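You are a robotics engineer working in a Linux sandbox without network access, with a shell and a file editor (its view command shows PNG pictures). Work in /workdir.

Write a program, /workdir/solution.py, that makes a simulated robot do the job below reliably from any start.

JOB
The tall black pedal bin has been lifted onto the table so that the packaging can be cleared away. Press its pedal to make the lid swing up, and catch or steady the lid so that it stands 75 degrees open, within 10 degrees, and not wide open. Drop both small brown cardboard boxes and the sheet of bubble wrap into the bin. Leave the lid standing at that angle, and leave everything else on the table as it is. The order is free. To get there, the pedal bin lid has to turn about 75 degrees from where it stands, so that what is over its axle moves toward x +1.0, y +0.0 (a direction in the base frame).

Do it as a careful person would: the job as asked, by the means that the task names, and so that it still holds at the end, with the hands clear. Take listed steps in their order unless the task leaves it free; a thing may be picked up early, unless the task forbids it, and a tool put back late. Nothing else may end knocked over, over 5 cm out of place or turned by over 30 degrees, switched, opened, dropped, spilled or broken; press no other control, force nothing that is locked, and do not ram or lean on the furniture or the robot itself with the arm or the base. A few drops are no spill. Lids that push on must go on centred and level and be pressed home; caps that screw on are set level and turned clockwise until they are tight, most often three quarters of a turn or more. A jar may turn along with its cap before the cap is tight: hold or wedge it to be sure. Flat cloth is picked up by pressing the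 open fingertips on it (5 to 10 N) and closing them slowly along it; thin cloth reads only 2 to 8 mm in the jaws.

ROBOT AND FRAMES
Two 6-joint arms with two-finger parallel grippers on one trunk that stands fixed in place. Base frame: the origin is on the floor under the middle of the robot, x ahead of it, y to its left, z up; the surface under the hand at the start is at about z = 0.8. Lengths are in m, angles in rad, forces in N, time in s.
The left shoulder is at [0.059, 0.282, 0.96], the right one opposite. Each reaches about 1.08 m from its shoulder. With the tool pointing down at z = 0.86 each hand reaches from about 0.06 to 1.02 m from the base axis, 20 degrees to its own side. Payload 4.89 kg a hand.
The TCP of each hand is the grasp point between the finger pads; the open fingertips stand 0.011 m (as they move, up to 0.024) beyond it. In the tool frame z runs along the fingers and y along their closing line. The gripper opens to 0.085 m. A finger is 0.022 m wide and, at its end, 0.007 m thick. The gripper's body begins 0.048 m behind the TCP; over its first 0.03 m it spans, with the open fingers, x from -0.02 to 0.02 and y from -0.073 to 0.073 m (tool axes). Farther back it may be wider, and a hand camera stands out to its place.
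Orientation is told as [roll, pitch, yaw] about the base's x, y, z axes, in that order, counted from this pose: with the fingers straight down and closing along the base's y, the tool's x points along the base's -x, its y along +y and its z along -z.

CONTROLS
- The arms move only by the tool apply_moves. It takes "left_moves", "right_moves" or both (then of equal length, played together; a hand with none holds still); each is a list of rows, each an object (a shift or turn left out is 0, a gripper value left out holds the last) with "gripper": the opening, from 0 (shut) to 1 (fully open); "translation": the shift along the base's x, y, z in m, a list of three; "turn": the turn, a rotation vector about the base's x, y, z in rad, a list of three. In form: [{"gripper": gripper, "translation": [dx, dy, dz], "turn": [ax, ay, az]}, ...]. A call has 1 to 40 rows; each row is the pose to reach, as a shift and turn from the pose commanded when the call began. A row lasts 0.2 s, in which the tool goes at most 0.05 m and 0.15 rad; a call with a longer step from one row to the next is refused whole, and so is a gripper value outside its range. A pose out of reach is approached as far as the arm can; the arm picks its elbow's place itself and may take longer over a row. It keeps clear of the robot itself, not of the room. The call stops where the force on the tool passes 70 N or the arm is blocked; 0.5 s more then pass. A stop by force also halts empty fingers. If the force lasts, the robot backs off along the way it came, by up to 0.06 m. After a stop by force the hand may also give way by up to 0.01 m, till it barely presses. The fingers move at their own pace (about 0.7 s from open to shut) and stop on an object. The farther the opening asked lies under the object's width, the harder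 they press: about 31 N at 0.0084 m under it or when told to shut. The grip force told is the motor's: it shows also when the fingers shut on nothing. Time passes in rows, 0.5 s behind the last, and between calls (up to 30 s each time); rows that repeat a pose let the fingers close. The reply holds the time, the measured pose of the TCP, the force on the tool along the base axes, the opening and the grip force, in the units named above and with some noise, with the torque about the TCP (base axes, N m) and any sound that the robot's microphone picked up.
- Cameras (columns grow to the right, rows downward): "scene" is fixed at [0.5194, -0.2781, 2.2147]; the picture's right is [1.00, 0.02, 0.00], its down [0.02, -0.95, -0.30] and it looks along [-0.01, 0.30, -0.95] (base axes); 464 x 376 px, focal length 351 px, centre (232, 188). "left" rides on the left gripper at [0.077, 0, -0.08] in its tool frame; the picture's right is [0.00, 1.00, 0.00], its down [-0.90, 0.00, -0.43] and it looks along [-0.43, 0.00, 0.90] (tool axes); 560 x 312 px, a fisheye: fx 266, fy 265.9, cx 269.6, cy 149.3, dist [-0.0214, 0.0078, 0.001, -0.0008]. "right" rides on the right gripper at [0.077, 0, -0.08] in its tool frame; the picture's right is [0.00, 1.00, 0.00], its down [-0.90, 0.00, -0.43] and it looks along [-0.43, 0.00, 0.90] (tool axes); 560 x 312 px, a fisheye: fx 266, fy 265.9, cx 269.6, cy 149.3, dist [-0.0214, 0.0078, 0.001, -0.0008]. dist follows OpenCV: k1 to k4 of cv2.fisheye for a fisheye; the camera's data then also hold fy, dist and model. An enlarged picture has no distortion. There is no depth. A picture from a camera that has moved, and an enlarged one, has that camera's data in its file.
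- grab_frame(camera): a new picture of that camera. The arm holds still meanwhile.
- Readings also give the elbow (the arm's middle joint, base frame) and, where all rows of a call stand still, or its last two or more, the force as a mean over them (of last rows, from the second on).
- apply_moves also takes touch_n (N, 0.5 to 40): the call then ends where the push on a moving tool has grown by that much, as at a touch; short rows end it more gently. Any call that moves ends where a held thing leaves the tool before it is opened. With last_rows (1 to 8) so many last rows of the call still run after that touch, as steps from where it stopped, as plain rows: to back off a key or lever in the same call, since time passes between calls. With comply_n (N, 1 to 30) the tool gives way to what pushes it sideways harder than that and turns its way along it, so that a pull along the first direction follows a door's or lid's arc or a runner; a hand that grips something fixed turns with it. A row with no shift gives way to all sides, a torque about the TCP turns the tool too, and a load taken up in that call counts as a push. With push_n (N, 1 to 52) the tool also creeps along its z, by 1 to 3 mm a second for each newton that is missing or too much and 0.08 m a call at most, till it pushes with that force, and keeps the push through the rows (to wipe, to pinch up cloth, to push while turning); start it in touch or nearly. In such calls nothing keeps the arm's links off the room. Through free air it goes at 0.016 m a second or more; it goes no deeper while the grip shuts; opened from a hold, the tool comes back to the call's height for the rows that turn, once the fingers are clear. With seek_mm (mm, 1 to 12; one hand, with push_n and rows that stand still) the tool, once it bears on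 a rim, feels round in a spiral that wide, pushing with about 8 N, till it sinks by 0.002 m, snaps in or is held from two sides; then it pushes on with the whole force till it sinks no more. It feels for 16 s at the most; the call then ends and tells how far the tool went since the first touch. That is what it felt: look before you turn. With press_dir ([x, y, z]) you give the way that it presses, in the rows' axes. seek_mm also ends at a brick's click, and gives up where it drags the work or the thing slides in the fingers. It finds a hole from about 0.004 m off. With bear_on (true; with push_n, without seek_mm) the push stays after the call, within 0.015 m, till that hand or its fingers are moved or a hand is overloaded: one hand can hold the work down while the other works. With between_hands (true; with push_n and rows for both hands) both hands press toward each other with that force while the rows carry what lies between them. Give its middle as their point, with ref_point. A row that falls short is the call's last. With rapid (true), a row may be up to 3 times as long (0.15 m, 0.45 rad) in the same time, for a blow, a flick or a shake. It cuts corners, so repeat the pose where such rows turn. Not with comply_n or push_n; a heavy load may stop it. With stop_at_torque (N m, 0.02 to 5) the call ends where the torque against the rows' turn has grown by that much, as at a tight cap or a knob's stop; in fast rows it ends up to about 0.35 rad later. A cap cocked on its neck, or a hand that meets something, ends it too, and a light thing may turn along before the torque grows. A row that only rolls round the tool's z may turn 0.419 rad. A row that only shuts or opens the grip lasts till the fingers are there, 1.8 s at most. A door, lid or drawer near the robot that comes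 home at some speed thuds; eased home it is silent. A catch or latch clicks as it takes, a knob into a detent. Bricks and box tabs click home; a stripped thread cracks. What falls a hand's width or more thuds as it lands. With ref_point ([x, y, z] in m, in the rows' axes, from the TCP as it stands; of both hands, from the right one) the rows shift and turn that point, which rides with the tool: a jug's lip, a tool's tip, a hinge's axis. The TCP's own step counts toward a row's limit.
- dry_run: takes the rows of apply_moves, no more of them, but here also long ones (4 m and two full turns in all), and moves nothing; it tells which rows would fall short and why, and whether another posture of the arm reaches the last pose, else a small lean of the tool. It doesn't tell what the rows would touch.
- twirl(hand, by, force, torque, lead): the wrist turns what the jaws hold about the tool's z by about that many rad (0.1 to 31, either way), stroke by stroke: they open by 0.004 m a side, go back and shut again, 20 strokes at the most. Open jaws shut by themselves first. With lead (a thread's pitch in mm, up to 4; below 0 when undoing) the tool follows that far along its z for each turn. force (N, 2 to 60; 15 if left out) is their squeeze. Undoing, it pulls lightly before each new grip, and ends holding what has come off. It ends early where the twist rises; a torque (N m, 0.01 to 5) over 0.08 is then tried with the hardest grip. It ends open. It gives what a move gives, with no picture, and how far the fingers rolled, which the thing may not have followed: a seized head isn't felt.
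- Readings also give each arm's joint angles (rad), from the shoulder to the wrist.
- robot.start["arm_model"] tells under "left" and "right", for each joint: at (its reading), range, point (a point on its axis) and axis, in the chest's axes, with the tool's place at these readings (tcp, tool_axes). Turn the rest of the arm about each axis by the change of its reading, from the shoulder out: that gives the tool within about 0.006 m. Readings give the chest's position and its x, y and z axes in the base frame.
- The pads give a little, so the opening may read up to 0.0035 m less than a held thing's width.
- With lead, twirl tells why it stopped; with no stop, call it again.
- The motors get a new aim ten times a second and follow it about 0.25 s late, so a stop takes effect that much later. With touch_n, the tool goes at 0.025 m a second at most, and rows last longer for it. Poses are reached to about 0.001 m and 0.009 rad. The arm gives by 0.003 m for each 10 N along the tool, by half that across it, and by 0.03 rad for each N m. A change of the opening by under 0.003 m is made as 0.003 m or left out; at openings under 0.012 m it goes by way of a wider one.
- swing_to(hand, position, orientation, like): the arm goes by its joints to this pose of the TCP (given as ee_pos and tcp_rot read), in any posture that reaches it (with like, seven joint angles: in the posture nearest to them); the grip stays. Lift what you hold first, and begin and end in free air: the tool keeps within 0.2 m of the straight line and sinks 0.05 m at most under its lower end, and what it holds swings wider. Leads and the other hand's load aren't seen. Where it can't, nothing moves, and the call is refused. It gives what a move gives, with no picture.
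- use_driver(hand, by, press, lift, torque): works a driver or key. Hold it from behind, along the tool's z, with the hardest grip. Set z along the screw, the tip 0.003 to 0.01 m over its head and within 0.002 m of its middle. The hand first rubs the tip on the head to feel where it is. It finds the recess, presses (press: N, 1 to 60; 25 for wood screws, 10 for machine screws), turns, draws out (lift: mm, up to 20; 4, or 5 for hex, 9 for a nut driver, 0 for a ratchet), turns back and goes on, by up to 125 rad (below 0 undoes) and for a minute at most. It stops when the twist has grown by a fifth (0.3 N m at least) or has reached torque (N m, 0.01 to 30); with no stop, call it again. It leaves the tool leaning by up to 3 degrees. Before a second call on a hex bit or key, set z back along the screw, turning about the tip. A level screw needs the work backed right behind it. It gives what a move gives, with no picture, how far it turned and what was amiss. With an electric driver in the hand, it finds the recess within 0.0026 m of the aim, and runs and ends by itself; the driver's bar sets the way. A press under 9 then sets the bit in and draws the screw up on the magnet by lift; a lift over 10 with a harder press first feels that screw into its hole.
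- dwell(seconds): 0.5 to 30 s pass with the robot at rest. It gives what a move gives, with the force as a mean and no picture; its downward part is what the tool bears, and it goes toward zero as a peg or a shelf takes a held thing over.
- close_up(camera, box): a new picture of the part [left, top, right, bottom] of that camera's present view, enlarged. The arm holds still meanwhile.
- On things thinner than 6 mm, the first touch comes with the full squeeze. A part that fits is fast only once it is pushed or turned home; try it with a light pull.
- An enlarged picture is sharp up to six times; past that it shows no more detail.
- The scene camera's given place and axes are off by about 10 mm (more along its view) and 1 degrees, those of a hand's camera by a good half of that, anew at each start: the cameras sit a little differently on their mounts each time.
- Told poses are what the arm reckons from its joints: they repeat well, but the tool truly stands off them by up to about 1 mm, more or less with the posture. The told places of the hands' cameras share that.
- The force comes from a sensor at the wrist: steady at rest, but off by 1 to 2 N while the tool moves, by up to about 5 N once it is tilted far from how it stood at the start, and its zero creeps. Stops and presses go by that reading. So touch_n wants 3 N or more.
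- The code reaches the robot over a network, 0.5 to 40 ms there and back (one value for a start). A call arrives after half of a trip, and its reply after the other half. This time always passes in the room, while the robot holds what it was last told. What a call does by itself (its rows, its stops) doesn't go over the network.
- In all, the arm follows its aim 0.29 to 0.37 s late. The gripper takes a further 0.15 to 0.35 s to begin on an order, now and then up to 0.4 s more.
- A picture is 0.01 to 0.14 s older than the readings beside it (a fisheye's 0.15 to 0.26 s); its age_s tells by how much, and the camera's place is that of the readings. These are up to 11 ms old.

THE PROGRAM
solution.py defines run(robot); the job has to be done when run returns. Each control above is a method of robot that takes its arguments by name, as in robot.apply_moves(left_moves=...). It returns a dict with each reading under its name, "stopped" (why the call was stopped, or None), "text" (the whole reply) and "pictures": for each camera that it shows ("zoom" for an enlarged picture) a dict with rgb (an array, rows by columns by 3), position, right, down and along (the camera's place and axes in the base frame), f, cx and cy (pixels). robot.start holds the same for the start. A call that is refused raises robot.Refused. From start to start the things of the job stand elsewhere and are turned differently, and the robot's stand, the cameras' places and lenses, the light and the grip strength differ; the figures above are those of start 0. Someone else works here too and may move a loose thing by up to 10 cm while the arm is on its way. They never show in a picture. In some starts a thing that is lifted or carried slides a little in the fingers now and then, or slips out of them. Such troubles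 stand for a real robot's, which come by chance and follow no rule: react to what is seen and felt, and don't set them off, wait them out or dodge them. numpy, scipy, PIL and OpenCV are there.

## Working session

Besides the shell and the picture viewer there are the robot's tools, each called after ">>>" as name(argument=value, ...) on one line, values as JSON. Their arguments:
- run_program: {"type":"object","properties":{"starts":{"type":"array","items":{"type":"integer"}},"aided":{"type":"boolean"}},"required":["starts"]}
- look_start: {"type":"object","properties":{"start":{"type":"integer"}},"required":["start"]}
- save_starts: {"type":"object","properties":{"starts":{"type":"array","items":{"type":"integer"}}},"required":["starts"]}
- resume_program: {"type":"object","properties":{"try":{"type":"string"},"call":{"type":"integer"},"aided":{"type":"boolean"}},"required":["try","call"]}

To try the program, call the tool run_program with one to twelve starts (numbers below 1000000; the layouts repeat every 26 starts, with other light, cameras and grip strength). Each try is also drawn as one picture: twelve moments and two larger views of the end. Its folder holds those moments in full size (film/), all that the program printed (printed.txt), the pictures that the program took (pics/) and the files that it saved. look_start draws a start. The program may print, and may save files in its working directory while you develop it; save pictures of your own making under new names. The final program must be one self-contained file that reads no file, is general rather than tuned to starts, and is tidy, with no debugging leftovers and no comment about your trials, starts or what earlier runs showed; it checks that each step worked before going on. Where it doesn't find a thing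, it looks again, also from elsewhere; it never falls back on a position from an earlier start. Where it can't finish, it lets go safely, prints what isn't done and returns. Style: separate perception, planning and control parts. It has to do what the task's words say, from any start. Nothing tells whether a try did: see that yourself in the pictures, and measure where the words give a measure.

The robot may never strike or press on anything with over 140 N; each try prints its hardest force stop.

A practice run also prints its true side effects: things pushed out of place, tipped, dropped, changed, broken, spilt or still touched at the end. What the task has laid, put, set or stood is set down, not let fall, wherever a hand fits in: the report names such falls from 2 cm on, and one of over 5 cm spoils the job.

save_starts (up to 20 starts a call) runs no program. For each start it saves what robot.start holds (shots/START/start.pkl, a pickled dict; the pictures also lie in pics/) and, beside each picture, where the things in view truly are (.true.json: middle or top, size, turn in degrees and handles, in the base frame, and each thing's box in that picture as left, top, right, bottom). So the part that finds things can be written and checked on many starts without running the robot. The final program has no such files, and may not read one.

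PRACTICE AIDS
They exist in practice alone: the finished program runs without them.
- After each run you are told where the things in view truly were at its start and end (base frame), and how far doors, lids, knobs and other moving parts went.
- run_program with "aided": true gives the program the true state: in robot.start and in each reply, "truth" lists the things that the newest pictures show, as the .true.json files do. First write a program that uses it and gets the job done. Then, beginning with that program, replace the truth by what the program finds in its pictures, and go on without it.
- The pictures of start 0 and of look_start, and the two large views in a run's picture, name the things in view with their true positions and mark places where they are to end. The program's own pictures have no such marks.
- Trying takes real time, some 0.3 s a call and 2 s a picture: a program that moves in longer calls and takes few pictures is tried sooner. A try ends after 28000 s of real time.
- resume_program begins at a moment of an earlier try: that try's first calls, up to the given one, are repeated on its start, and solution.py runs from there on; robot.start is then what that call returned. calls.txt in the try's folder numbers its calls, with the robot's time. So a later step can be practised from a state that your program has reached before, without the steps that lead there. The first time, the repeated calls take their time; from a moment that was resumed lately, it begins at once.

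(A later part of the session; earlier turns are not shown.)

>>> run_program(starts=[105,132,109,110,114,118])

```text
start 105: the program ran to its end; ended at 286 s after 110 calls; force stops 0; side effects: none; picture: runs/021_start105/film.png
truly, at the start (base frame, m): pedal middle [0.58, 0.22, 0.839], turned to -0.0 degrees (shut 0.0, open 6.0); pedal bin lid middle [0.729, 0.22, 1.163], turned to -0.0 degrees (shut 0.0, open 94.0); tamper box middle [0.766, -0.246, 0.834], turned 35.0 degrees; pedal bin middle [0.73, 0.22, 0.972], turned -90.0 degrees; bubble wrap middle [0.694, -0.019, 0.803], its own corners [[0.645, 0.078, 0.809], [0.647, -0.117, 0.809], [0.753, -0.12, 0.803], [0.745, 0.079, 0.803]], 100% lying open; basket box middle [0.338, -0.266, 0.832], turned 150.0 degrees; basket box lid middle [0.336, -0.27, 0.864], turned to -0.0 degrees (shut 0.0, open 150.0); brew lever middle [0.647, 0.62, 1.048], turned to -0.0 degrees (shut 0.0, open 62.0); tamper cap middle [0.61, -0.43, 0.858], turned -90.0 degrees; espresso cup middle [0.575, 0.41, 0.828], turned 180.0 degrees; coffee tamper middle [0.61, -0.43, 0.831], turned -90.0 degrees; tamper box lid middle [0.764, -0.242, 0.868], turned to -0.0 degrees (shut 0.0, open 150.0)
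truly, at the end (base frame, m): pedal middle [0.58, 0.22, 0.839], turned to -0.0 degrees (shut 0.0, open 6.0); pedal bin lid middle [0.847, 0.22, 1.276], turned to 79.9 degrees (shut 0.0, open 94.0); tamper box middle [0.742, 0.276, 0.858], turned 75.0 degrees; pedal bin middle [0.73, 0.22, 0.972], turned -90.0 degrees; bubble wrap middle [0.751, 0.23, 0.88], its own corners [[0.659, 0.202, 0.902], [0.807, 0.164, 0.832], [0.838, 0.264, 0.826], [0.681, 0.3, 0.903]], 83% lying open; basket box middle [0.717, 0.179, 0.858], turned 168.0 degrees; milk pitcher middle [0.43, 0.618, 0.847], turned -90.0 degrees; brew lever middle [0.647, 0.62, 1.048], turned to -0.0 degrees (shut 0.0, open 62.0)
truly, parts that move: pedal turns from 0 (shut) to 6 (open) degrees: -0 at the start, -0 to 6.5 on the way, -0 at the end; pedal bin lid turns from 0 (shut) to 94 (open) degrees: -0 at the start, -0 to 80 on the way, 79.9 at the end; basket box lid turns from 0 (shut) to 150 (open) degrees: -0 at the start, -0 to 4.8 on the way, 0 at the end; brew lever turns from 0 (shut) to 62 (open) degrees: -0 at the start, -0 to -0 on the way, -0 at the end; tamper box lid turns from 0 (shut) to 150 (open) degrees: -0 at the start, -0 to -0 on the way, -0 at the end; steam wand turns from 0 (shut) to 55 (open) degrees: -0 at the start, -0 to -0 on the way, -0 at the end; steam knob turns from 0 (shut) to 120 (open) degrees: 0 at the start, 0 to 0 on the way, 0 at the end; piston rod slides from 0 (shut) to 36 (open) mm: -0 at the start, -0 to -0 on the way, -0 at the end
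The lid stands at 81.1 degrees.

start 132: the program ran to its end; ended at 294 s after 115 calls; force stops 0; side effects: none; picture: runs/021_start132/film.png
truly, at the start (base frame, m): pedal middle [0.571, 0.245, 0.839], turned to -0.0 degrees (shut 0.0, open 6.0); pedal bin lid middle [0.719, 0.231, 1.163], turned to -0.0 degrees (shut 0.0, open 94.0); tamper box middle [0.643, -0.263, 0.834], turned 138.0 degrees; pedal bin middle [0.72, 0.231, 0.972], turned -95.0 degrees; bubble wrap middle [0.644, -0.069, 0.803], its own corners [[0.595, 0.028, 0.809], [0.597, -0.167, 0.809], [0.703, -0.17, 0.803], [0.695, 0.029, 0.803]], 100% lying open; basket box middle [0.467, -0.12, 0.832], turned 84.0 degrees; tamper box lid middle [0.64, -0.266, 0.868], turned to -0.0 degrees (shut 0.0, open 150.0); basket box lid middle [0.463, -0.12, 0.864], turned to -0.0 degrees (shut 0.0, open 150.0); tamper cap middle [0.56, -0.48, 0.858], turned -90.0 degrees; coffee tamper middle [0.56, -0.48, 0.831], turned -90.0 degrees
truly, at the end (base frame, m): pedal middle [0.571, 0.245, 0.839], turned to -0.0 degrees (shut 0.0, open 6.0); pedal bin lid middle [0.835, 0.22, 1.276], turned to 79.5 degrees (shut 0.0, open 94.0); tamper box middle [0.769, 0.181, 0.858], turned -27.0 degrees; pedal bin middle [0.72, 0.231, 0.972], turned -95.0 degrees; bubble wrap middle [0.735, 0.248, 0.899], its own corners [[0.632, 0.248, 0.895], [0.789, 0.159, 0.903], [0.831, 0.246, 0.931], [0.677, 0.337, 0.901]], 100% lying open; basket box middle [0.698, 0.263, 0.856], turned 111.0 degrees; brew lever middle [0.597, 0.57, 1.048], turned to -0.0 degrees (shut 0.0, open 62.0); milk pitcher middle [0.38, 0.568, 0.847], turned -90.0 degrees; tamper cap middle [0.56, -0.48, 0.858],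 turned -90.0 degrees; espresso cup middle [0.525, 0.36, 0.828], turned 180.0 degrees; espresso cup middle [0.54, 0.45, 0.828], turned 110.0 degrees
truly, parts that move: pedal turns from 0 (shut) to 6 (open) degrees: -0 at the start, -0 to 6.5 on the way, -0 at the end; pedal bin lid turns from 0 (shut) to 94 (open) degrees: -0 at the start, -0 to 79.5 on the way, 79.5 at the end; tamper box lid turns from 0 (shut) to 150 (open) degrees: -0 at the start, -0 to 3.3 on the way, 3.3 at the end; basket box lid turns from 0 (shut) to 150 (open) degrees: -0 at the start, -0 to 0.1 on the way, -0 at the end; brew lever turns from 0 (shut) to 62 (open) degrees: -0 at the start, -0 to -0 on the way, -0 at the end; steam wand turns from 0 (shut) to 55 (open) degrees: -0 at the start, -0 to -0 on the way, -0 at the end; steam knob turns from 0 (shut) to 120 (open) degrees: 0 at the start, 0 to 0 on the way, 0 at the end; piston rod slides from 0 (shut) to 36 (open) mm: -0 at the start, -0 to -0 on the way, -0 at the end
The lid stands at 80.9 degrees.

start 109: the program ran to its end; ended at 294 s after 115 calls; force stops 0; side effects: none; picture: runs/021_start109/film.png
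truly, at the start (base frame, m): pedal middle [0.58, 0.22, 0.839], turned to -0.0 degrees (shut 0.0, open 6.0); pedal bin lid middle [0.729, 0.22, 1.163], turned to -0.0 degrees (shut 0.0, open 94.0); tamper box middle [0.709, -0.204, 0.834], turned -127.0 degrees; pedal bin middle [0.73, 0.22, 0.972], turned -90.0 degrees; bubble wrap middle [0.694, -0.019, 0.803], its own corners [[0.645, 0.078, 0.809], [0.647, -0.117, 0.809], [0.753, -0.12, 0.803], [0.745, 0.079, 0.803]], 100% lying open; basket box middle [0.451, -0.214, 0.832], turned -126.0 degrees; basket box lid middle [0.455, -0.217, 0.864], turned to -0.0 degrees (shut 0.0, open 150.0); brew lever middle [0.647, 0.62, 1.048], turned to -0.0 degrees (shut 0.0, open 62.0); tamper cap middle [0.61, -0.43, 0.858], turned -90.0 degrees; tamper box lid middle [0.712, -0.207, 0.868], turned to -0.0 degrees (shut 0.0, open 150.0); espresso cup middle [0.575, 0.41, 0.828], turned 180.0 degrees; coffee tamper middle [0.61, -0.43, 0.831], turned -90.0 degrees
truly, at the end (base frame, m): pedal middle [0.58, 0.22, 0.839], turned to -0.0 degrees (shut 0.0, open 6.0); pedal bin lid middle [0.849, 0.22, 1.276], turned to 80.7 degrees (shut 0.0, open 94.0); tamper box middle [0.736, 0.263, 0.858], turned -96.0 degrees; pedal bin middle [0.73, 0.22, 0.972], turned -90.0 degrees; bubble wrap middle [0.754, 0.247, 0.883], its own corners [[0.664, 0.238, 0.913], [0.791, 0.163, 0.847], [0.841, 0.249, 0.827], [0.697, 0.33, 0.893]], 77% lying open; basket box middle [0.731, 0.145, 0.858], turned 118.0 degrees; milk pitcher middle [0.43, 0.618, 0.847], turned -90.0 degrees; brew lever middle [0.647, 0.62, 1.048], turned to -0.0 degrees (shut 0.0, open 62.0)
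truly, parts that move: pedal turns from 0 (shut) to 6 (open) degrees: -0 at the start, -0 to 6.5 on the way, -0 at the end; pedal bin lid turns from 0 (shut) to 94 (open) degrees: -0 at the start, -0 to 80.8 on the way, 80.7 at the end; basket box lid turns from 0 (shut) to 150 (open) degrees: -0 at the start, -0 to 0.1 on the way, 0.1 at the end; brew lever turns from 0 (shut) to 62 (open) degrees: -0 at the start, -0 to -0 on the way, -0 at the end; tamper box lid turns from 0 (shut) to 150 (open) degrees: -0 at the start, -0 to -0 on the way, -0 at the end; steam wand turns from 0 (shut) to 55 (open) degrees: -0 at the start, -0 to -0 on the way, -0 at the end; steam knob turns from 0 (shut) to 120 (open) degrees: 0 at the start, 0 to 0 on the way, 0 at the end; piston rod slides from 0 (shut) to 36 (open) mm: -0 at the start, -0 to -0 on the way, -0 at the end
The lid stands at 81.2 degrees.

start 110: the program ran to its end; ended at 293 s after 110 calls; force stops 0; side effects: none; picture: runs/021_start110/film.png
truly, at the start (base frame, m): pedal middle [0.53, 0.22, 0.839], turned to -0.0 degrees (shut 0.0, open 6.0); pedal bin lid middle [0.679, 0.22, 1.163], turned to -0.0 degrees (shut 0.0, open 94.0); tamper box middle [0.688, -0.266, 0.834], turned -69.0 degrees; pedal bin middle [0.68, 0.22, 0.972], turned -90.0 degrees; bubble wrap middle [0.644, -0.019, 0.803], its own corners [[0.595, 0.078, 0.809], [0.597, -0.117, 0.809], [0.703, -0.12, 0.803], [0.695, 0.079, 0.803]], 100% lying open; basket box middle [0.468, -0.087, 0.832], turned -20.0 degrees; brew lever middle [0.597, 0.62, 1.048], turned to -0.0 degrees (shut 0.0, open 62.0); tamper cap middle [0.56, -0.43, 0.858], turned -90.0 degrees; tamper box lid middle [0.692, -0.264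, 0.868], turned to -0.0 degrees (shut 0.0, open 150.0); basket box lid middle [0.47, -0.083, 0.864], turned to -0.0 degrees (shut 0.0, open 150.0); espresso cup middle [0.525, 0.41, 0.828], turned 180.0 degrees; coffee tamper middle [0.56, -0.43, 0.831], turned -90.0 degrees
truly, at the end (base frame, m): pedal middle [0.53, 0.22, 0.839], turned to -0.0 degrees (shut 0.0, open 6.0); pedal bin lid middle [0.798, 0.22, 1.276], turned to 80.4 degrees (shut 0.0, open 94.0); tamper box middle [0.648, 0.241, 0.858], turned -42.0 degrees; pedal bin middle [0.68, 0.22, 0.972], turned -90.0 degrees; bubble wrap middle [0.683, 0.215, 0.9], its own corners [[0.586, 0.251, 0.899], [0.703, 0.113, 0.899], [0.787, 0.176, 0.911], [0.66, 0.319, 0.894]], 100% lying open; basket box middle [0.705, 0.159, 0.858], turned 35.0 degrees; brew lever middle [0.597, 0.62, 1.048], turned to -0.0 degrees (shut 0.0, open 62.0); milk pitcher middle [0.38, 0.618, 0.847], turned -90.0 degrees; tamper cap middle [0.56, -0.43, 0.858], turned -90.0 degrees
truly, parts that move: pedal turns from 0 (shut) to 6 (open) degrees: -0 at the start, -0 to 6.5 on the way, -0 at the end; pedal bin lid turns from 0 (shut) to 94 (open) degrees: -0 at the start, -0 to 80.5 on the way, 80.4 at the end; brew lever turns from 0 (shut) to 62 (open) degrees: -0 at the start, -0 to -0 on the way, -0 at the end; tamper box lid turns from 0 (shut) to 150 (open) degrees: -0 at the start, -0 to 0.1 on the way, -0 at the end; basket box lid turns from 0 (shut) to 150 (open) degrees: -0 at the start, -0 to 5.4 on the way, -0 at the end; steam wand turns from 0 (shut) to 55 (open) degrees: -0 at the start, -0 to -0 on the way, -0 at the end; steam knob turns from 0 (shut) to 120 (open) degrees: 0 at the start, 0 to 0 on the way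, 0 at the end; piston rod slides from 0 (shut) to 36 (open) mm: -0 at the start, -0 to -0 on the way, -0 at the end
The lid stands at 80.9 degrees.

start 114: the program ran to its end; ended at 290 s after 108 calls; force stops 0; side effects: none; picture: runs/021_start114/film.png
truly, at the start (base frame, m): pedal middle [0.53, 0.27, 0.839], turned to -0.0 degrees (shut 0.0, open 6.0); pedal bin lid middle [0.679, 0.27, 1.163], turned to -0.0 degrees (shut 0.0, open 94.0); tamper box middle [0.695, -0.171, 0.834], turned -168.0 degrees; pedal bin middle [0.68, 0.27, 0.972], turned -90.0 degrees; bubble wrap middle [0.644, 0.031, 0.803], its own corners [[0.595, 0.128, 0.809], [0.597, -0.067, 0.809], [0.703, -0.07, 0.803], [0.695, 0.129, 0.803]], 100% lying open; basket box middle [0.432, 0.016, 0.832], turned -128.0 degrees; tamper cap middle [0.56, -0.38, 0.858], turned -90.0 degrees; coffee tamper middle [0.56, -0.38, 0.831], turned -90.0 degrees; tamper box lid middle [0.696, -0.175, 0.868], turned to -0.0 degrees (shut 0.0, open 150.0); tamping mat middle [0.56, -0.38, 0.803], turned -86.0 degrees
truly, at the end (base frame, m): pedal middle [0.53, 0.27, 0.839], turned to -0.0 degrees (shut 0.0, open 6.0); pedal bin lid middle [0.796, 0.27, 1.276], turned to 79.5 degrees (shut 0.0, open 94.0); tamper box middle [0.677, 0.242, 0.858], turned -125.0 degrees; pedal bin middle [0.68, 0.27, 0.972], turned -90.0 degrees; bubble wrap middle [0.704, 0.3, 0.87], its own corners [[0.625, 0.281, 0.933], [0.773, 0.226, 0.851], [0.786, 0.313, 0.852], [0.618, 0.363, 0.877]], 70% lying open; basket box middle [0.614, 0.285, 0.858], turned -103.0 degrees; brew lever middle [0.597, 0.67, 1.048], turned to -0.0 degrees (shut 0.0, open 62.0); tamper cap middle [0.56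, -0.38, 0.858], turned -90.0 degrees; milk pitcher middle [0.38, 0.668, 0.847], turned -90.0 degrees; espresso cup middle [0.525, 0.46, 0.828], turned 180.0 degrees
truly, parts that move: pedal turns from 0 (shut) to 6 (open) degrees: -0 at the start, -0 to 6.5 on the way, -0 at the end; pedal bin lid turns from 0 (shut) to 94 (open) degrees: -0 at the start, -0 to 79.5 on the way, 79.5 at the end; tamper box lid turns from 0 (shut) to 150 (open) degrees: -0 at the start, -0 to -0 on the way, -0 at the end; basket box lid turns from 0 (shut) to 150 (open) degrees: -0 at the start, -0 to 3.1 on the way, 1.6 at the end; brew lever turns from 0 (shut) to 62 (open) degrees: -0 at the start, -0 to -0 on the way, -0 at the end; steam wand turns from 0 (shut) to 55 (open) degrees: -0 at the start, -0 to -0 on the way, -0 at the end; steam knob turns from 0 (shut) to 120 (open) degrees: 0 at the start, 0 to 0 on the way, 0 at the end; piston rod slides from 0 (shut) to 36 (open) mm: -0 at the start, -0 to -0 on the way, -0 at the end
The lid stands at 80.5 degrees.

start 118: the program ran to its end; ended at 334 s after 127 calls; force stops 0; side effects: none; picture: runs/021_start118/film.png
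truly, at the start (base frame, m): pedal middle [0.58, 0.22, 0.839], turned to -0.0 degrees (shut 0.0, open 6.0); pedal bin lid middle [0.729, 0.22, 1.163], turned to -0.0 degrees (shut 0.0, open 94.0); tamper box middle [0.798, -0.37, 0.834], turned -14.0 degrees; pedal bin middle [0.73, 0.22, 0.972], turned -90.0 degrees; bubble wrap middle [0.694, -0.019, 0.803], its own corners [[0.645, 0.078, 0.809], [0.647, -0.117, 0.809], [0.753, -0.12, 0.803], [0.745, 0.079, 0.803]], 100% lying open; basket box middle [0.582, -0.054, 0.832], turned -173.0 degrees; brew lever middle [0.647, 0.62, 1.048], turned to -0.0 degrees (shut 0.0, open 62.0); tamper cap middle [0.61, -0.43, 0.858], turned -90.0 degrees; espresso cup middle [0.575, 0.41, 0.828], turned 180.0 degrees; basket box lid middle [0.583, -0.058, 0.864], turned to -0.0 degrees (shut 0.0, open 150.0); coffee tamper middle [0.61, -0.43, 0.831], turned -90.0 degrees
truly, at the end (base frame, m): pedal middle [0.58, 0.22, 0.839], turned to -0.0 degrees (shut 0.0, open 6.0); pedal bin lid middle [0.846, 0.22, 1.276], turned to 79.5 degrees (shut 0.0, open 94.0); tamper box middle [0.739, 0.265, 0.858], turned -18.0 degrees; pedal bin middle [0.73, 0.22, 0.972], turned -90.0 degrees; bubble wrap middle [0.752, 0.229, 0.879], its own corners [[0.66, 0.239, 0.919], [0.776, 0.146, 0.83], [0.846, 0.22, 0.838], [0.718, 0.321, 0.916]], 83% lying open; basket box middle [0.69, 0.154, 0.858], turned -171.0 degrees; milk pitcher middle [0.43, 0.618, 0.847], turned -90.0 degrees; brew lever middle [0.647, 0.62, 1.048], turned to -0.0 degrees (shut 0.0, open 62.0)
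truly, parts that move: pedal turns from 0 (shut) to 6 (open) degrees: -0 at the start, -0 to 6.5 on the way, -0 at the end; pedal bin lid turns from 0 (shut) to 94 (open) degrees: -0 at the start, -0 to 79.5 on the way, 79.5 at the end; brew lever turns from 0 (shut) to 62 (open) degrees: -0 at the start, -0 to -0 on the way, -0 at the end; basket box lid turns from 0 (shut) to 150 (open) degrees: -0 at the start, -0 to 0.5 on the way, 0.5 at the end; steam wand turns from 0 (shut) to 55 (open) degrees: -0 at the start, -0 to -0 on the way, -0 at the end; tamper box lid turns from 0 (shut) to 150 (open) degrees: -0 at the start, -0 to -0 on the way, -0 at the end; steam knob turns from 0 (shut) to 120 (open) degrees: 0 at the start, 0 to 0 on the way, 0 at the end; piston rod slides from 0 (shut) to 36 (open) mm: -0 at the start, -0 to -0 on the way, -0 at the end
Looking again, as stopped in row 7 (left hand): the held thing left the tool; the commanded pose is now the measured one.
Looking again, as the box slipped out of the fingers.
The lid stands at 80.6 degrees.
```

>>> run_program(starts=[119,120,122,123,124,126])

```text
start 119: the program ran to its end; ended at 281 s after 110 calls; force stops 0; side effects: none; picture: runs/022_start119/film.png
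truly, at the start (base frame, m): pedal middle [0.58, 0.17, 0.839], turned to -0.0 degrees (shut 0.0, open 6.0); pedal bin lid middle [0.729, 0.17, 1.163], turned to -0.0 degrees (shut 0.0, open 94.0); tamper box middle [0.77, -0.311, 0.834], turned -26.0 degrees; pedal bin middle [0.73, 0.17, 0.972], turned -90.0 degrees; bubble wrap middle [0.694, -0.069, 0.803], its own corners [[0.645, 0.028, 0.809], [0.647, -0.167, 0.809], [0.753, -0.17, 0.803], [0.745, 0.029, 0.803]], 100% lying open; basket box middle [0.399, -0.116, 0.832], turned -31.0 degrees; brew lever middle [0.647, 0.57, 1.048], turned to -0.0 degrees (shut 0.0, open 62.0); espresso cup middle [0.575, 0.36, 0.828], turned 180.0 degrees; basket box lid middle [0.401, -0.112, 0.864], turned to -0.0 degrees (shut 0.0, open 150.0); tamper cap middle [0.61, -0.48, 0.858], turned -90.0 degrees; espresso cup middle [0.59, 0.45, 0.828], turned 110.0 degrees; tamper box lid middle [0.772, -0.307, 0.868], turned to -0.0 degrees (shut 0.0, open 150.0)
truly, at the end (base frame, m): pedal middle [0.58, 0.17, 0.839], turned to -0.0 degrees (shut 0.0, open 6.0); pedal bin lid middle [0.848, 0.17, 1.276], turned to 80.3 degrees (shut 0.0, open 94.0); tamper box middle [0.676, 0.204, 0.857], turned 37.0 degrees; pedal bin middle [0.73, 0.17, 0.972], turned -90.0 degrees; bubble wrap middle [0.749, 0.201, 0.871], its own corners [[0.682, 0.254, 0.928], [0.8, 0.122, 0.908], [0.846, 0.167, 0.826], [0.684, 0.276, 0.83]], 54% lying open; basket box middle [0.756, 0.11, 0.856], turned -26.0 degrees; milk pitcher middle [0.43, 0.568, 0.847], turned -90.0 degrees; brew lever middle [0.647, 0.57, 1.048], turned to -0.0 degrees (shut 0.0, open 62.0)
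truly, parts that move: pedal turns from 0 (shut) to 6 (open) degrees: -0 at the start, -0 to 6.5 on the way, -0 at the end; pedal bin lid turns from 0 (shut) to 94 (open) degrees: -0 at the start, -0 to 80.4 on the way, 80.3 at the end; brew lever turns from 0 (shut) to 62 (open) degrees: -0 at the start, -0 to -0 on the way, -0 at the end; basket box lid turns from 0 (shut) to 150 (open) degrees: -0 at the start, -0 to 1.2 on the way, -0 at the end; tamper box lid turns from 0 (shut) to 150 (open) degrees: -0 at the start, -0 to 1.6 on the way, 1.6 at the end; steam wand turns from 0 (shut) to 55 (open) degrees: -0 at the start, -0 to -0 on the way, -0 at the end; steam knob turns from 0 (shut) to 120 (open) degrees: 0 at the start, 0 to 0 on the way, 0 at the end; piston rod slides from 0 (shut) to 36 (open) mm: -0 at the start, -0 to -0 on the way, -0 at the end
The lid stands at 81.0 degrees.

start 120: the program ran to its end; ended at 311 s after 128 calls; force stops 0; side effects: none; picture: runs/022_start120/film.png
truly, at the start (base frame, m): pedal middle [0.58, 0.22, 0.839], turned to -0.0 degrees (shut 0.0, open 6.0); pedal bin lid middle [0.729, 0.22, 1.163], turned to -0.0 degrees (shut 0.0, open 94.0); tamper box middle [0.713, -0.213, 0.834], turned -118.0 degrees; pedal bin middle [0.73, 0.22, 0.972], turned -90.0 degrees; bubble wrap middle [0.694, -0.019, 0.803], its own corners [[0.645, 0.078, 0.809], [0.647, -0.117, 0.809], [0.753, -0.12, 0.803], [0.745, 0.079, 0.803]], 100% lying open; basket box middle [0.356, -0.029, 0.832], turned 133.0 degrees; brew lever middle [0.647, 0.62, 1.048], turned to -0.0 degrees (shut 0.0, open 62.0); tamper cap middle [0.61, -0.43, 0.858], turned -90.0 degrees; tamper box lid middle [0.717, -0.215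, 0.868], turned to -0.0 degrees (shut 0.0, open 150.0); espresso cup middle [0.575, 0.41, 0.828], turned 180.0 degrees; coffee tamper middle [0.61, -0.43, 0.831], turned -90.0 degrees
truly, at the end (base frame, m): pedal middle [0.58, 0.22, 0.839], turned to -0.0 degrees (shut 0.0, open 6.0); pedal bin lid middle [0.847, 0.22, 1.276], turned to 80.2 degrees (shut 0.0, open 94.0); tamper box middle [0.709, 0.203, 0.858], turned -82.0 degrees; pedal bin middle [0.73, 0.22, 0.972], turned -90.0 degrees; bubble wrap middle [0.749, 0.245, 0.876], its own corners [[0.661, 0.228, 0.924], [0.797, 0.167, 0.832], [0.837, 0.262, 0.84], [0.688, 0.324, 0.909]], 82% lying open; basket box middle [0.704, 0.287, 0.856], turned -75.0 degrees; milk pitcher middle [0.43, 0.618, 0.847], turned -90.0 degrees; brew lever middle [0.647, 0.62, 1.048], turned to -0.0 degrees (shut 0.0, open 62.0)
truly, parts that move: pedal turns from 0 (shut) to 6 (open) degrees: -0 at the start, -0 to 6.5 on the way, -0 at the end; pedal bin lid turns from 0 (shut) to 94 (open) degrees: -0 at the start, -0 to 80.2 on the way, 80.2 at the end; brew lever turns from 0 (shut) to 62 (open) degrees: -0 at the start, -0 to -0 on the way, -0 at the end; tamper box lid turns from 0 (shut) to 150 (open) degrees: -0 at the start, -0 to -0 on the way, -0 at the end; basket box lid turns from 0 (shut) to 150 (open) degrees: -0 at the start, -0 to 0.1 on the way, -0 at the end; steam wand turns from 0 (shut) to 55 (open) degrees: -0 at the start, -0 to -0 on the way, -0 at the end; steam knob turns from 0 (shut) to 120 (open) degrees: 0 at the start, 0 to 0 on the way, 0 at the end
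Looking again, as stopped in row 9 (left hand): the held thing left the tool; the commanded pose is now the measured one.
Looking again, as the box slipped out of the fingers.
The lid stands at 81.1 degrees.

start 122: the program ran to its end; ended at 277 s after 110 calls; force stops 0; side effects: none; picture: runs/022_start122/film.png
truly, at the start (base frame, m): pedal middle [0.58, 0.22, 0.839], turned to -0.0 degrees (shut 0.0, open 6.0); pedal bin lid middle [0.729, 0.22, 1.163], turned to -0.0 degrees (shut 0.0, open 94.0); tamper box middle [0.778, -0.308, 0.834], turned -173.0 degrees; pedal bin middle [0.73, 0.22, 0.972], turned -90.0 degrees; bubble wrap middle [0.694, -0.019, 0.803], its own corners [[0.645, 0.078, 0.809], [0.647, -0.117, 0.809], [0.753, -0.12, 0.803], [0.745, 0.079, 0.803]], 100% lying open; basket box middle [0.57, -0.083, 0.832], turned -165.0 degrees; brew lever middle [0.647, 0.62, 1.048], turned to -0.0 degrees (shut 0.0, open 62.0); tamper cap middle [0.61, -0.43, 0.858], turned -90.0 degrees; basket box lid middle [0.571, -0.087, 0.864], turned to -0.0 degrees (shut 0.0, open 150.0); espresso cup middle [0.575, 0.41, 0.828], turned 180.0 degrees; coffee tamper middle [0.61, -0.43, 0.831], turned -90.0 degrees
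truly, at the end (base frame, m): pedal middle [0.58, 0.22, 0.839], turned to -0.0 degrees (shut 0.0, open 6.0); pedal bin lid middle [0.847, 0.22, 1.276], turned to 79.9 degrees (shut 0.0, open 94.0); tamper box middle [0.702, 0.21, 0.857], turned 130.0 degrees; pedal bin middle [0.73, 0.22, 0.972], turned -90.0 degrees; bubble wrap middle [0.713, 0.194, 0.899], its own corners [[0.616, 0.23, 0.893], [0.731, 0.106, 0.929], [0.82, 0.153, 0.901], [0.689, 0.298, 0.892]], 99% lying open; basket box middle [0.758, 0.157, 0.858], turned -153.0 degrees; milk pitcher middle [0.43, 0.618, 0.847], turned -90.0 degrees; brew lever middle [0.647, 0.62, 1.048], turned to -0.0 degrees (shut 0.0, open 62.0)
truly, parts that move: pedal turns from 0 (shut) to 6 (open) degrees: -0 at the start, -0 to 6.5 on the way, -0 at the end; pedal bin lid turns from 0 (shut) to 94 (open) degrees: -0 at the start, -0 to 79.9 on the way, 79.9 at the end; brew lever turns from 0 (shut) to 62 (open) degrees: -0 at the start, -0 to -0 on the way, -0 at the end; basket box lid turns from 0 (shut) to 150 (open) degrees: -0 at the start, -0 to -0 on the way, 0 at the end; tamper box lid turns from 0 (shut) to 150 (open) degrees: -0 at the start, -0 to 0.5 on the way, 0.5 at the end; steam wand turns from 0 (shut) to 55 (open) degrees: -0 at the start, -0 to -0 on the way, -0 at the end; steam knob turns from 0 (shut) to 120 (open) degrees: 0 at the start, 0 to 0 on the way, 0 at the end
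The lid stands at 81.0 degrees.

start 123: the program ran to its end; ended at 285 s after 111 calls; force stops 0; side effects: none; picture: runs/022_start123/film.png
truly, at the start (base frame, m): pedal middle [0.53, 0.22, 0.839], turned to -0.0 degrees (shut 0.0, open 6.0); pedal bin lid middle [0.679, 0.22, 1.163], turned to -0.0 degrees (shut 0.0, open 94.0); tamper box middle [0.711, -0.329, 0.834], turned 165.0 degrees; pedal bin middle [0.68, 0.22, 0.972], turned -90.0 degrees; bubble wrap middle [0.644, -0.019, 0.803], its own corners [[0.595, 0.078, 0.809], [0.597, -0.117, 0.809], [0.703, -0.12, 0.803], [0.695, 0.079, 0.803]], 100% lying open; basket box middle [0.495, -0.252, 0.832], turned -96.0 degrees; basket box lid middle [0.499, -0.252, 0.864], turned to -0.0 degrees (shut 0.0, open 150.0); brew lever middle [0.597, 0.62, 1.048], turned to -0.0 degrees (shut 0.0, open 62.0); tamper cap middle [0.56, -0.43, 0.858], turned -90.0 degrees; tamper box lid middle [0.71, -0.333, 0.868], turned to -0.0 degrees (shut 0.0, open 150.0); espresso cup middle [0.525, 0.41, 0.828], turned 180.0 degrees; coffee tamper middle [0.56, -0.43, 0.831], turned -90.0 degrees
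truly, at the end (base frame, m): pedal middle [0.53, 0.22, 0.839], turned to -0.0 degrees (shut 0.0, open 6.0); pedal bin lid middle [0.797, 0.22, 1.276], turned to 80.1 degrees (shut 0.0, open 94.0); tamper box middle [0.678, 0.246, 0.924], turned -158.0 degrees; pedal bin middle [0.68, 0.22, 0.972], turned -90.0 degrees; bubble wrap middle [0.691, 0.186, 0.873], its own corners [[0.601, 0.162, 0.911], [0.735, 0.12, 0.833], [0.794, 0.208, 0.829], [0.668, 0.203, 0.972]], 51% lying open; basket box middle [0.673, 0.25, 0.856], turned -36.0 degrees; brew lever middle [0.597, 0.62, 1.048], turned to -0.0 degrees (shut 0.0, open 62.0); milk pitcher middle [0.38, 0.618, 0.847], turned -90.0 degrees; tamper cap middle [0.56, -0.43, 0.858], turned -90.0 degrees; espresso cup middle [0.525, 0.41, 0.828], turned 180.0 degrees; espresso cup middle [0.54, 0.5, 0.828], turned 110.0 degrees
truly, parts that move: pedal turns from 0 (shut) to 6 (open) degrees: -0 at the start, -0 to 6.5 on the way, -0 at the end; pedal bin lid turns from 0 (shut) to 94 (open) degrees: -0 at the start, -0 to 80.2 on the way, 80.1 at the end; basket box lid turns from 0 (shut) to 150 (open) degrees: -0 at the start, -0 to -0 on the way, -0 at the end; brew lever turns from 0 (shut) to 62 (open) degrees: -0 at the start, -0 to -0 on the way, -0 at the end; tamper box lid turns from 0 (shut) to 150 (open) degrees: -0 at the start, -0 to -0 on the way, -0 at the end; steam wand turns from 0 (shut) to 55 (open) degrees: -0 at the start, -0 to -0 on the way, -0 at the end; steam knob turns from 0 (shut) to 120 (open) degrees: 0 at the start, 0 to 0 on the way, 0 at the end; piston rod slides from 0 (shut) to 36 (open) mm: -0 at the start, -0 to -0 on the way, -0 at the end
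The lid stands at 80.8 degrees.

start 124: the program ran to its end; ended at 289 s after 113 calls; force stops 0; side effects: none; picture: runs/022_start124/film.png
truly, at the start (base frame, m): pedal middle [0.58, 0.27, 0.839], turned to -0.0 degrees (shut 0.0, open 6.0); pedal bin lid middle [0.729, 0.27, 1.163], turned to -0.0 degrees (shut 0.0, open 94.0); tamper box middle [0.767, -0.314, 0.834], turned -111.0 degrees; pedal bin middle [0.73, 0.27, 0.972], turned -90.0 degrees; bubble wrap middle [0.694, 0.031, 0.803], its own corners [[0.645, 0.128, 0.809], [0.647, -0.067, 0.809], [0.753, -0.07, 0.803], [0.745, 0.129, 0.803]], 100% lying open; basket box middle [0.432, -0.295, 0.832], turned 50.0 degrees; basket box lid middle [0.429, -0.292, 0.864], turned to -0.0 degrees (shut 0.0, open 150.0); tamper cap middle [0.61, -0.38, 0.858], turned -90.0 degrees; coffee tamper middle [0.61, -0.38, 0.831], turned -90.0 degrees; espresso cup middle [0.575, 0.46, 0.828], turned 180.0 degrees; tamper box lid middle [0.771, -0.316, 0.868], turned to -0.0 degrees (shut 0.0, open 150.0); tamping mat middle [0.61, -0.38, 0.803], turned -86.0 degrees; brew lever middle [0.647, 0.67, 1.048], turned to -0.0 degrees (shut 0.0, open 62.0)
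truly, at the end (base frame, m): pedal middle [0.58, 0.27, 0.839], turned to -0.0 degrees (shut 0.0, open 6.0); pedal bin lid middle [0.847, 0.27, 1.276], turned to 80.1 degrees (shut 0.0, open 94.0); tamper box middle [0.709, 0.242, 0.857], turned -42.0 degrees; pedal bin middle [0.73, 0.27, 0.972], turned -90.0 degrees; bubble wrap middle [0.753, 0.274, 0.878], its own corners [[0.663, 0.245, 0.912], [0.813, 0.212, 0.829], [0.837, 0.315, 0.826], [0.681, 0.343, 0.898]], 83% lying open; basket box middle [0.753, 0.34, 0.858], turned -25.0 degrees; milk pitcher middle [0.43, 0.668, 0.847], turned -90.0 degrees
truly, parts that move: pedal turns from 0 (shut) to 6 (open) degrees: -0 at the start, -0 to 6.5 on the way, -0 at the end; pedal bin lid turns from 0 (shut) to 94 (open) degrees: -0 at the start, -0 to 80.2 on the way, 80.1 at the end; basket box lid turns from 0 (shut) to 150 (open) degrees: -0 at the start, -0 to 2.2 on the way, 0.9 at the end; tamper box lid turns from 0 (shut) to 150 (open) degrees: -0 at the start, -0 to 0.1 on the way, 0.1 at the end; brew lever turns from 0 (shut) to 62 (open) degrees: -0 at the start, -0 to -0 on the way, -0 at the end; steam wand turns from 0 (shut) to 55 (open) degrees: -0 at the start, -0 to -0 on the way, -0 at the end; steam knob turns from 0 (shut) to 120 (open) degrees: 0 at the start, 0 to 0 on the way, 0 at the end; piston rod slides from 0 (shut) to 36 (open) mm: -0 at the start, -0 to -0 on the way, -0 at the end
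The lid stands at 80.6 degrees.

start 126: the program ran to its end; ended at 269 s after 108 calls; force stops 0; side effects: none; picture: runs/022_start126/film.png
truly, at the start (base frame, m): pedal middle [0.581, 0.227, 0.839], turned to -0.0 degrees (shut 0.0, open 6.0); pedal bin lid middle [0.727, 0.198, 1.163], turned to -0.0 degrees (shut 0.0, open 94.0); tamper box middle [0.712, -0.378, 0.834], turned 36.0 degrees; pedal bin middle [0.728, 0.198, 0.972], turned -101.0 degrees; bubble wrap middle [0.644, -0.069, 0.803], its own corners [[0.595, 0.028, 0.809], [0.597, -0.167, 0.809], [0.703, -0.17, 0.803], [0.695, 0.029, 0.803]], 100% lying open; basket box middle [0.362, -0.279, 0.832], turned 132.0 degrees; brew lever middle [0.597, 0.57, 1.048], turned to -0.0 degrees (shut 0.0, open 62.0); basket box lid middle [0.359, -0.282, 0.864], turned to -0.0 degrees (shut 0.0, open 150.0); espresso cup middle [0.525, 0.36, 0.828], turned 180.0 degrees; tamper box lid middle [0.709, -0.375, 0.868], turned to -0.0 degrees (shut 0.0, open 150.0); tamper cap middle [0.56, -0.48, 0.858], turned -90.0 degrees; piston rod middle [0.782, 0.57, 1.072], slid to -0.0 (shut 0.0, open 0.036); espresso cup middle [0.54, 0.45, 0.828], turned 110.0 degrees; coffee tamper middle [0.56, -0.48, 0.831], turned -90.0 degrees
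truly, at the end (base frame, m): pedal middle [0.581, 0.227, 0.839], turned to -0.0 degrees (shut 0.0, open 6.0); pedal bin lid middle [0.842, 0.176, 1.275], turned to 79.4 degrees (shut 0.0, open 94.0); tamper box middle [0.715, 0.183, 0.858], turned -100.0 degrees; pedal bin middle [0.728, 0.198, 0.972], turned -101.0 degrees; bubble wrap middle [0.713, 0.22, 0.875], its own corners [[0.625, 0.239, 0.831], [0.733, 0.127, 0.911], [0.817, 0.191, 0.9], [0.697, 0.309, 0.827]], 85% lying open; basket box middle [0.789, 0.166, 0.858], turned -29.0 degrees; brew lever middle [0.597, 0.57, 1.048], turned to -0.0 degrees (shut 0.0, open 62.0); milk pitcher middle [0.38, 0.568, 0.847], turned -90.0 degrees; tamper cap middle [0.56, -0.48, 0.858], turned -90.0 degrees; espresso cup middle [0.525, 0.36, 0.828], turned 180.0 degrees; espresso cup middle [0.54, 0.45, 0.828], turned 110.0 degrees
truly, parts that move: pedal turns from 0 (shut) to 6 (open) degrees: -0 at the start, -0 to 6.5 on the way, -0 at the end; pedal bin lid turns from 0 (shut) to 94 (open) degrees: -0 at the start, -0 to 79.4 on the way, 79.4 at the end; brew lever turns from 0 (shut) to 62 (open) degrees: -0 at the start, -0 to -0 on the way, -0 at the end; basket box lid turns from 0 (shut) to 150 (open) degrees: -0 at the start, -0 to 0.6 on the way, 0 at the end; tamper box lid turns from 0 (shut) to 150 (open) degrees: -0 at the start, -0 to 2.6 on the way, -0 at the end; piston rod slides from 0 (shut) to 36 (open) mm: -0 at the start, -0 to -0 on the way, -0 at the end; steam wand turns from 0 (shut) to 55 (open) degrees: -0 at the start, -0 to -0 on the way, -0 at the end; steam knob turns from 0 (shut) to 120 (open) degrees: 0 at the start, 0 to 0 on the way, 0 at the end
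The lid stands at 80.5 degrees.
```

```bash
cd /workdir && cat dev/rec.py | head -80; ls runs/021_start118; grep -n -B12 -A25 "left the tool" runs/021_start118/log.txt | cut -c1-220 | head -120
```

```text
# ---- development only: record and compare with the truth
import pickle, time as _time
REC=[]; TR={}; CHEAT=set(globals().get('CHEAT',()))
def _tr(r):
    for t in r.get('truth',[]) or []: TR[t['name']]=t
    return r
def _lid(): return TR.get('pedal bin lid',{}).get('now',np.nan)
class _R:
    def __init__(s,r): s.r=r; s.start=_tr(r.start); s.Refused=r.Refused; s.t=0
    def apply_moves(s,**k):
        r=_tr(s.r.apply_moves(**k)); s.t=r['time']
        odd=[l[:110] for l in r['text'].split('\n') if 'reach' in l or 'heard' in l]
        if odd or r['stopped']: LOG('   !',(r['stopped'] or '')[:110],odd)
        return r
    def __getattr__(s,n): return lambda **k:_tr(getattr(s.r,n)(**k))
_L=[]; _job=[None]
def LOG(*a):
    _L.append('%5.0f '%_job[0].body.robot.t+' '.join(map(str,a))); open('log.txt','w').write('\n'.join(_L)+'\n')
_TAG=['start']
_view=Eyes.view
def _v(self,camera,picture):
    REC.append(dict(tag='/'.join(_TAG[1:]) or 'start',cam=camera,pic=dict(picture),state={k:v for k,v in self.body.state.items() if k not in('pictures','truth','text')},truth=dict(TR)))
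    w=_job[0].world if _job[0] else None
    if w and w.pedal_bin: REC[-1]['bin']=(w.pedal_bin.x,w.pedal_bin.y,w.pedal_bin.yaw)
    return _view(self,camera,picture)
Eyes.view=_v
def _d(k):
    z=k.axes[:,2]; return '%s tilt%.0f az%.0f at%s c%.1f'%(k.hand,np.degrees(np.arccos(min(1,-z[2]))),np.degrees(np.arctan2(z[1],z[0])),k.points[-1].round(3).tolist(),k.cost)
def _s(a):
    if isinstance(a,Stroke): return _d(a)
    if isinstance(a,Placed): return '%s(%.3f %.3f %.0f)'%(type(a).__name__,a.x,a.y,np.degrees(a.yaw))
    if isinstance(a,float): return '%.1f'%np.degrees(a)
    if isinstance(a,(list,tuple)): return ''
    return str(a)
def _wrap(name,after=None):
    f=getattr(Job,name)
    def g(self,*a,**k):
        _TAG.append(name)
        if not after: LOG(name,*map(_s,a))
        try: r=f(self,*a,**k)
        except Trouble as e:
            if len(_TAG)==2: LOG('TROUBLE',e)
            raise
        finally: _TAG.pop()
        if after: LOG(name,after(self,r))
        return r
    setattr(Job,name,g)
for _n in ('survey','search','open_lid','adjust_lid','push_lid','take','close_on','drop','put_back','working'):
    if hasattr(Job,_n): _wrap(_n)
def _true(n): return np.round(TR[n]['centre'],3).tolist() if n in TR else None
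_wrap('look_at_bin',lambda j,r:'%s true %s'%(_s(r),_lid()))
_wrap('look_at',lambda j,r:_s(r))
_wrap('find_bin',lambda j,r:'%s true %s %s'%(_s(j.world.pedal_bin),_true('pedal bin'),TR.get('pedal bin',{}).get('yaw')))
_wrap('find_things',lambda j,r:' '.join(map(_s,[*j.world.boxes,j.world.wrap]))+' true %s'%[_true(n) for n in('tamper box','basket box','bubble wrap')])
for _n in ('squeeze','pinch'):
    def _g(self,hand,f=getattr(Body,_n),n=_n):
        f(self,hand); LOG('  ',n,self.reading(hand,'finger_gap'),self.reading(hand,'finger_force'))
    setattr(Body,_n,_g)
_init=Job.__init__
def _i(self,robot): _init(self,robot); _job[0]=self
Job.__init__=_i
_run=run
def run(robot):
    t0=_time.process_time()
    try: _run(_R(robot))
    finally:
        j=_job[0]; LOG('end cpu %.0f'%(_time.process_time()-t0),'lid',_lid())
        pickle.dump(REC,open('data.pkl','wb')); pickle.dump(dict(mounts=j.eyes.mounts,colours=j.eyes.table_colours,table=j.table,height=j.world.clutter and j.world.clutter.height),open('state.pkl','wb'))
calls.txt
data.pkl
film
film.png
log.txt
pics
printed.txt
solution.py
state.pkl
9-   72 working right tilt90 az22 at[0.793, 0.215, 1.363] c0.7
10-   81 push_lid right tilt90 az22 at[0.793, 0.215, 1.363] c0.7
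11-   87 look_at_bin 76.6 true nan
12-   89 look_at_bin 80.6 true nan
13-  113 look_at_bin 80.7 true nan
14-  113 find_things Box(0.581 -0.056 7) Box(0.799 -0.371 76) Wrap(0.698 -0.017 -90) true [None, None, None]
15-  113 take Box(0.581 -0.056 7)
16-  127 look_at Box(0.582 -0.055 7)
17-  127 working left tilt11 az7 at[0.586, -0.054, 0.847] c0.4
18-  135 look_at Box(0.581 -0.055 7)
19-  135 close_on Box(0.582 -0.055 7) left tilt11 az7 at[0.586, -0.054, 0.847] c0.4
20-  142    squeeze 0.0672 10.8
21:  146    ! stopped in row 7 (left hand): the held thing left the tool; the commanded pose is now the measured one ['heard: thud']
22:  146 TROUBLE stopped in row 7 (left hand): the held thing left the tool; the commanded pose is now the measured one
23-  146 drop
24-  146 TROUBLE the box slipped out of the fingers
25-  156 look_at_bin 80.7 true nan
26-  156 find_things Box(0.596 -0.140 33) Box(0.799 -0.371 76) Wrap(0.698 -0.019 87) true [None, None, None]
27-  156 take Box(0.596 -0.140 33)
28-  169 look_at Box(0.596 -0.140 32)
29-  169 working left tilt4 az32 at[0.598, -0.139, 0.845] c0.1
30-  177 look_at Box(0.597 -0.140 33)
31-  177 close_on Box(0.596 -0.140 32) left tilt4 az32 at[0.598, -0.139, 0.845] c0.1
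32-  186    squeeze 0.066 13.6
33-  191 drop
34-  191 working left tilt0 az0 at[0.722, 0.218, 1.16] c0.1 
35-  198 look_at_bin 80.6 true nan
36-  207    !  ['heard: thud']
37-  213 look_at_bin 80.7 true nan
38-  213 find_things Box(0.799 -0.371 76) Wrap(0.698 -0.019 87) true [None, None, None]
39-  213 take Box(0.799 -0.371 76)
40-  223 look_at Box(0.798 -0.370 76)
41-  223 working right tilt3 az-104 at[0.798, -0.371, 0.845] c0.6
42-  231 look_at Box(0.799 -0.368 76)
43-  231 close_on Box(0.798 -0.370 76) right tilt3 az-104 at[0.798, -0.371, 0.845] c0.6
44-  241    squeeze 0.0655 14.5
45-  246 drop
46-  246 working right tilt39 az48 at[0.716, 0.212, 1.166] c0.6 
47-  254 look_at_bin 80.7 true nan
```

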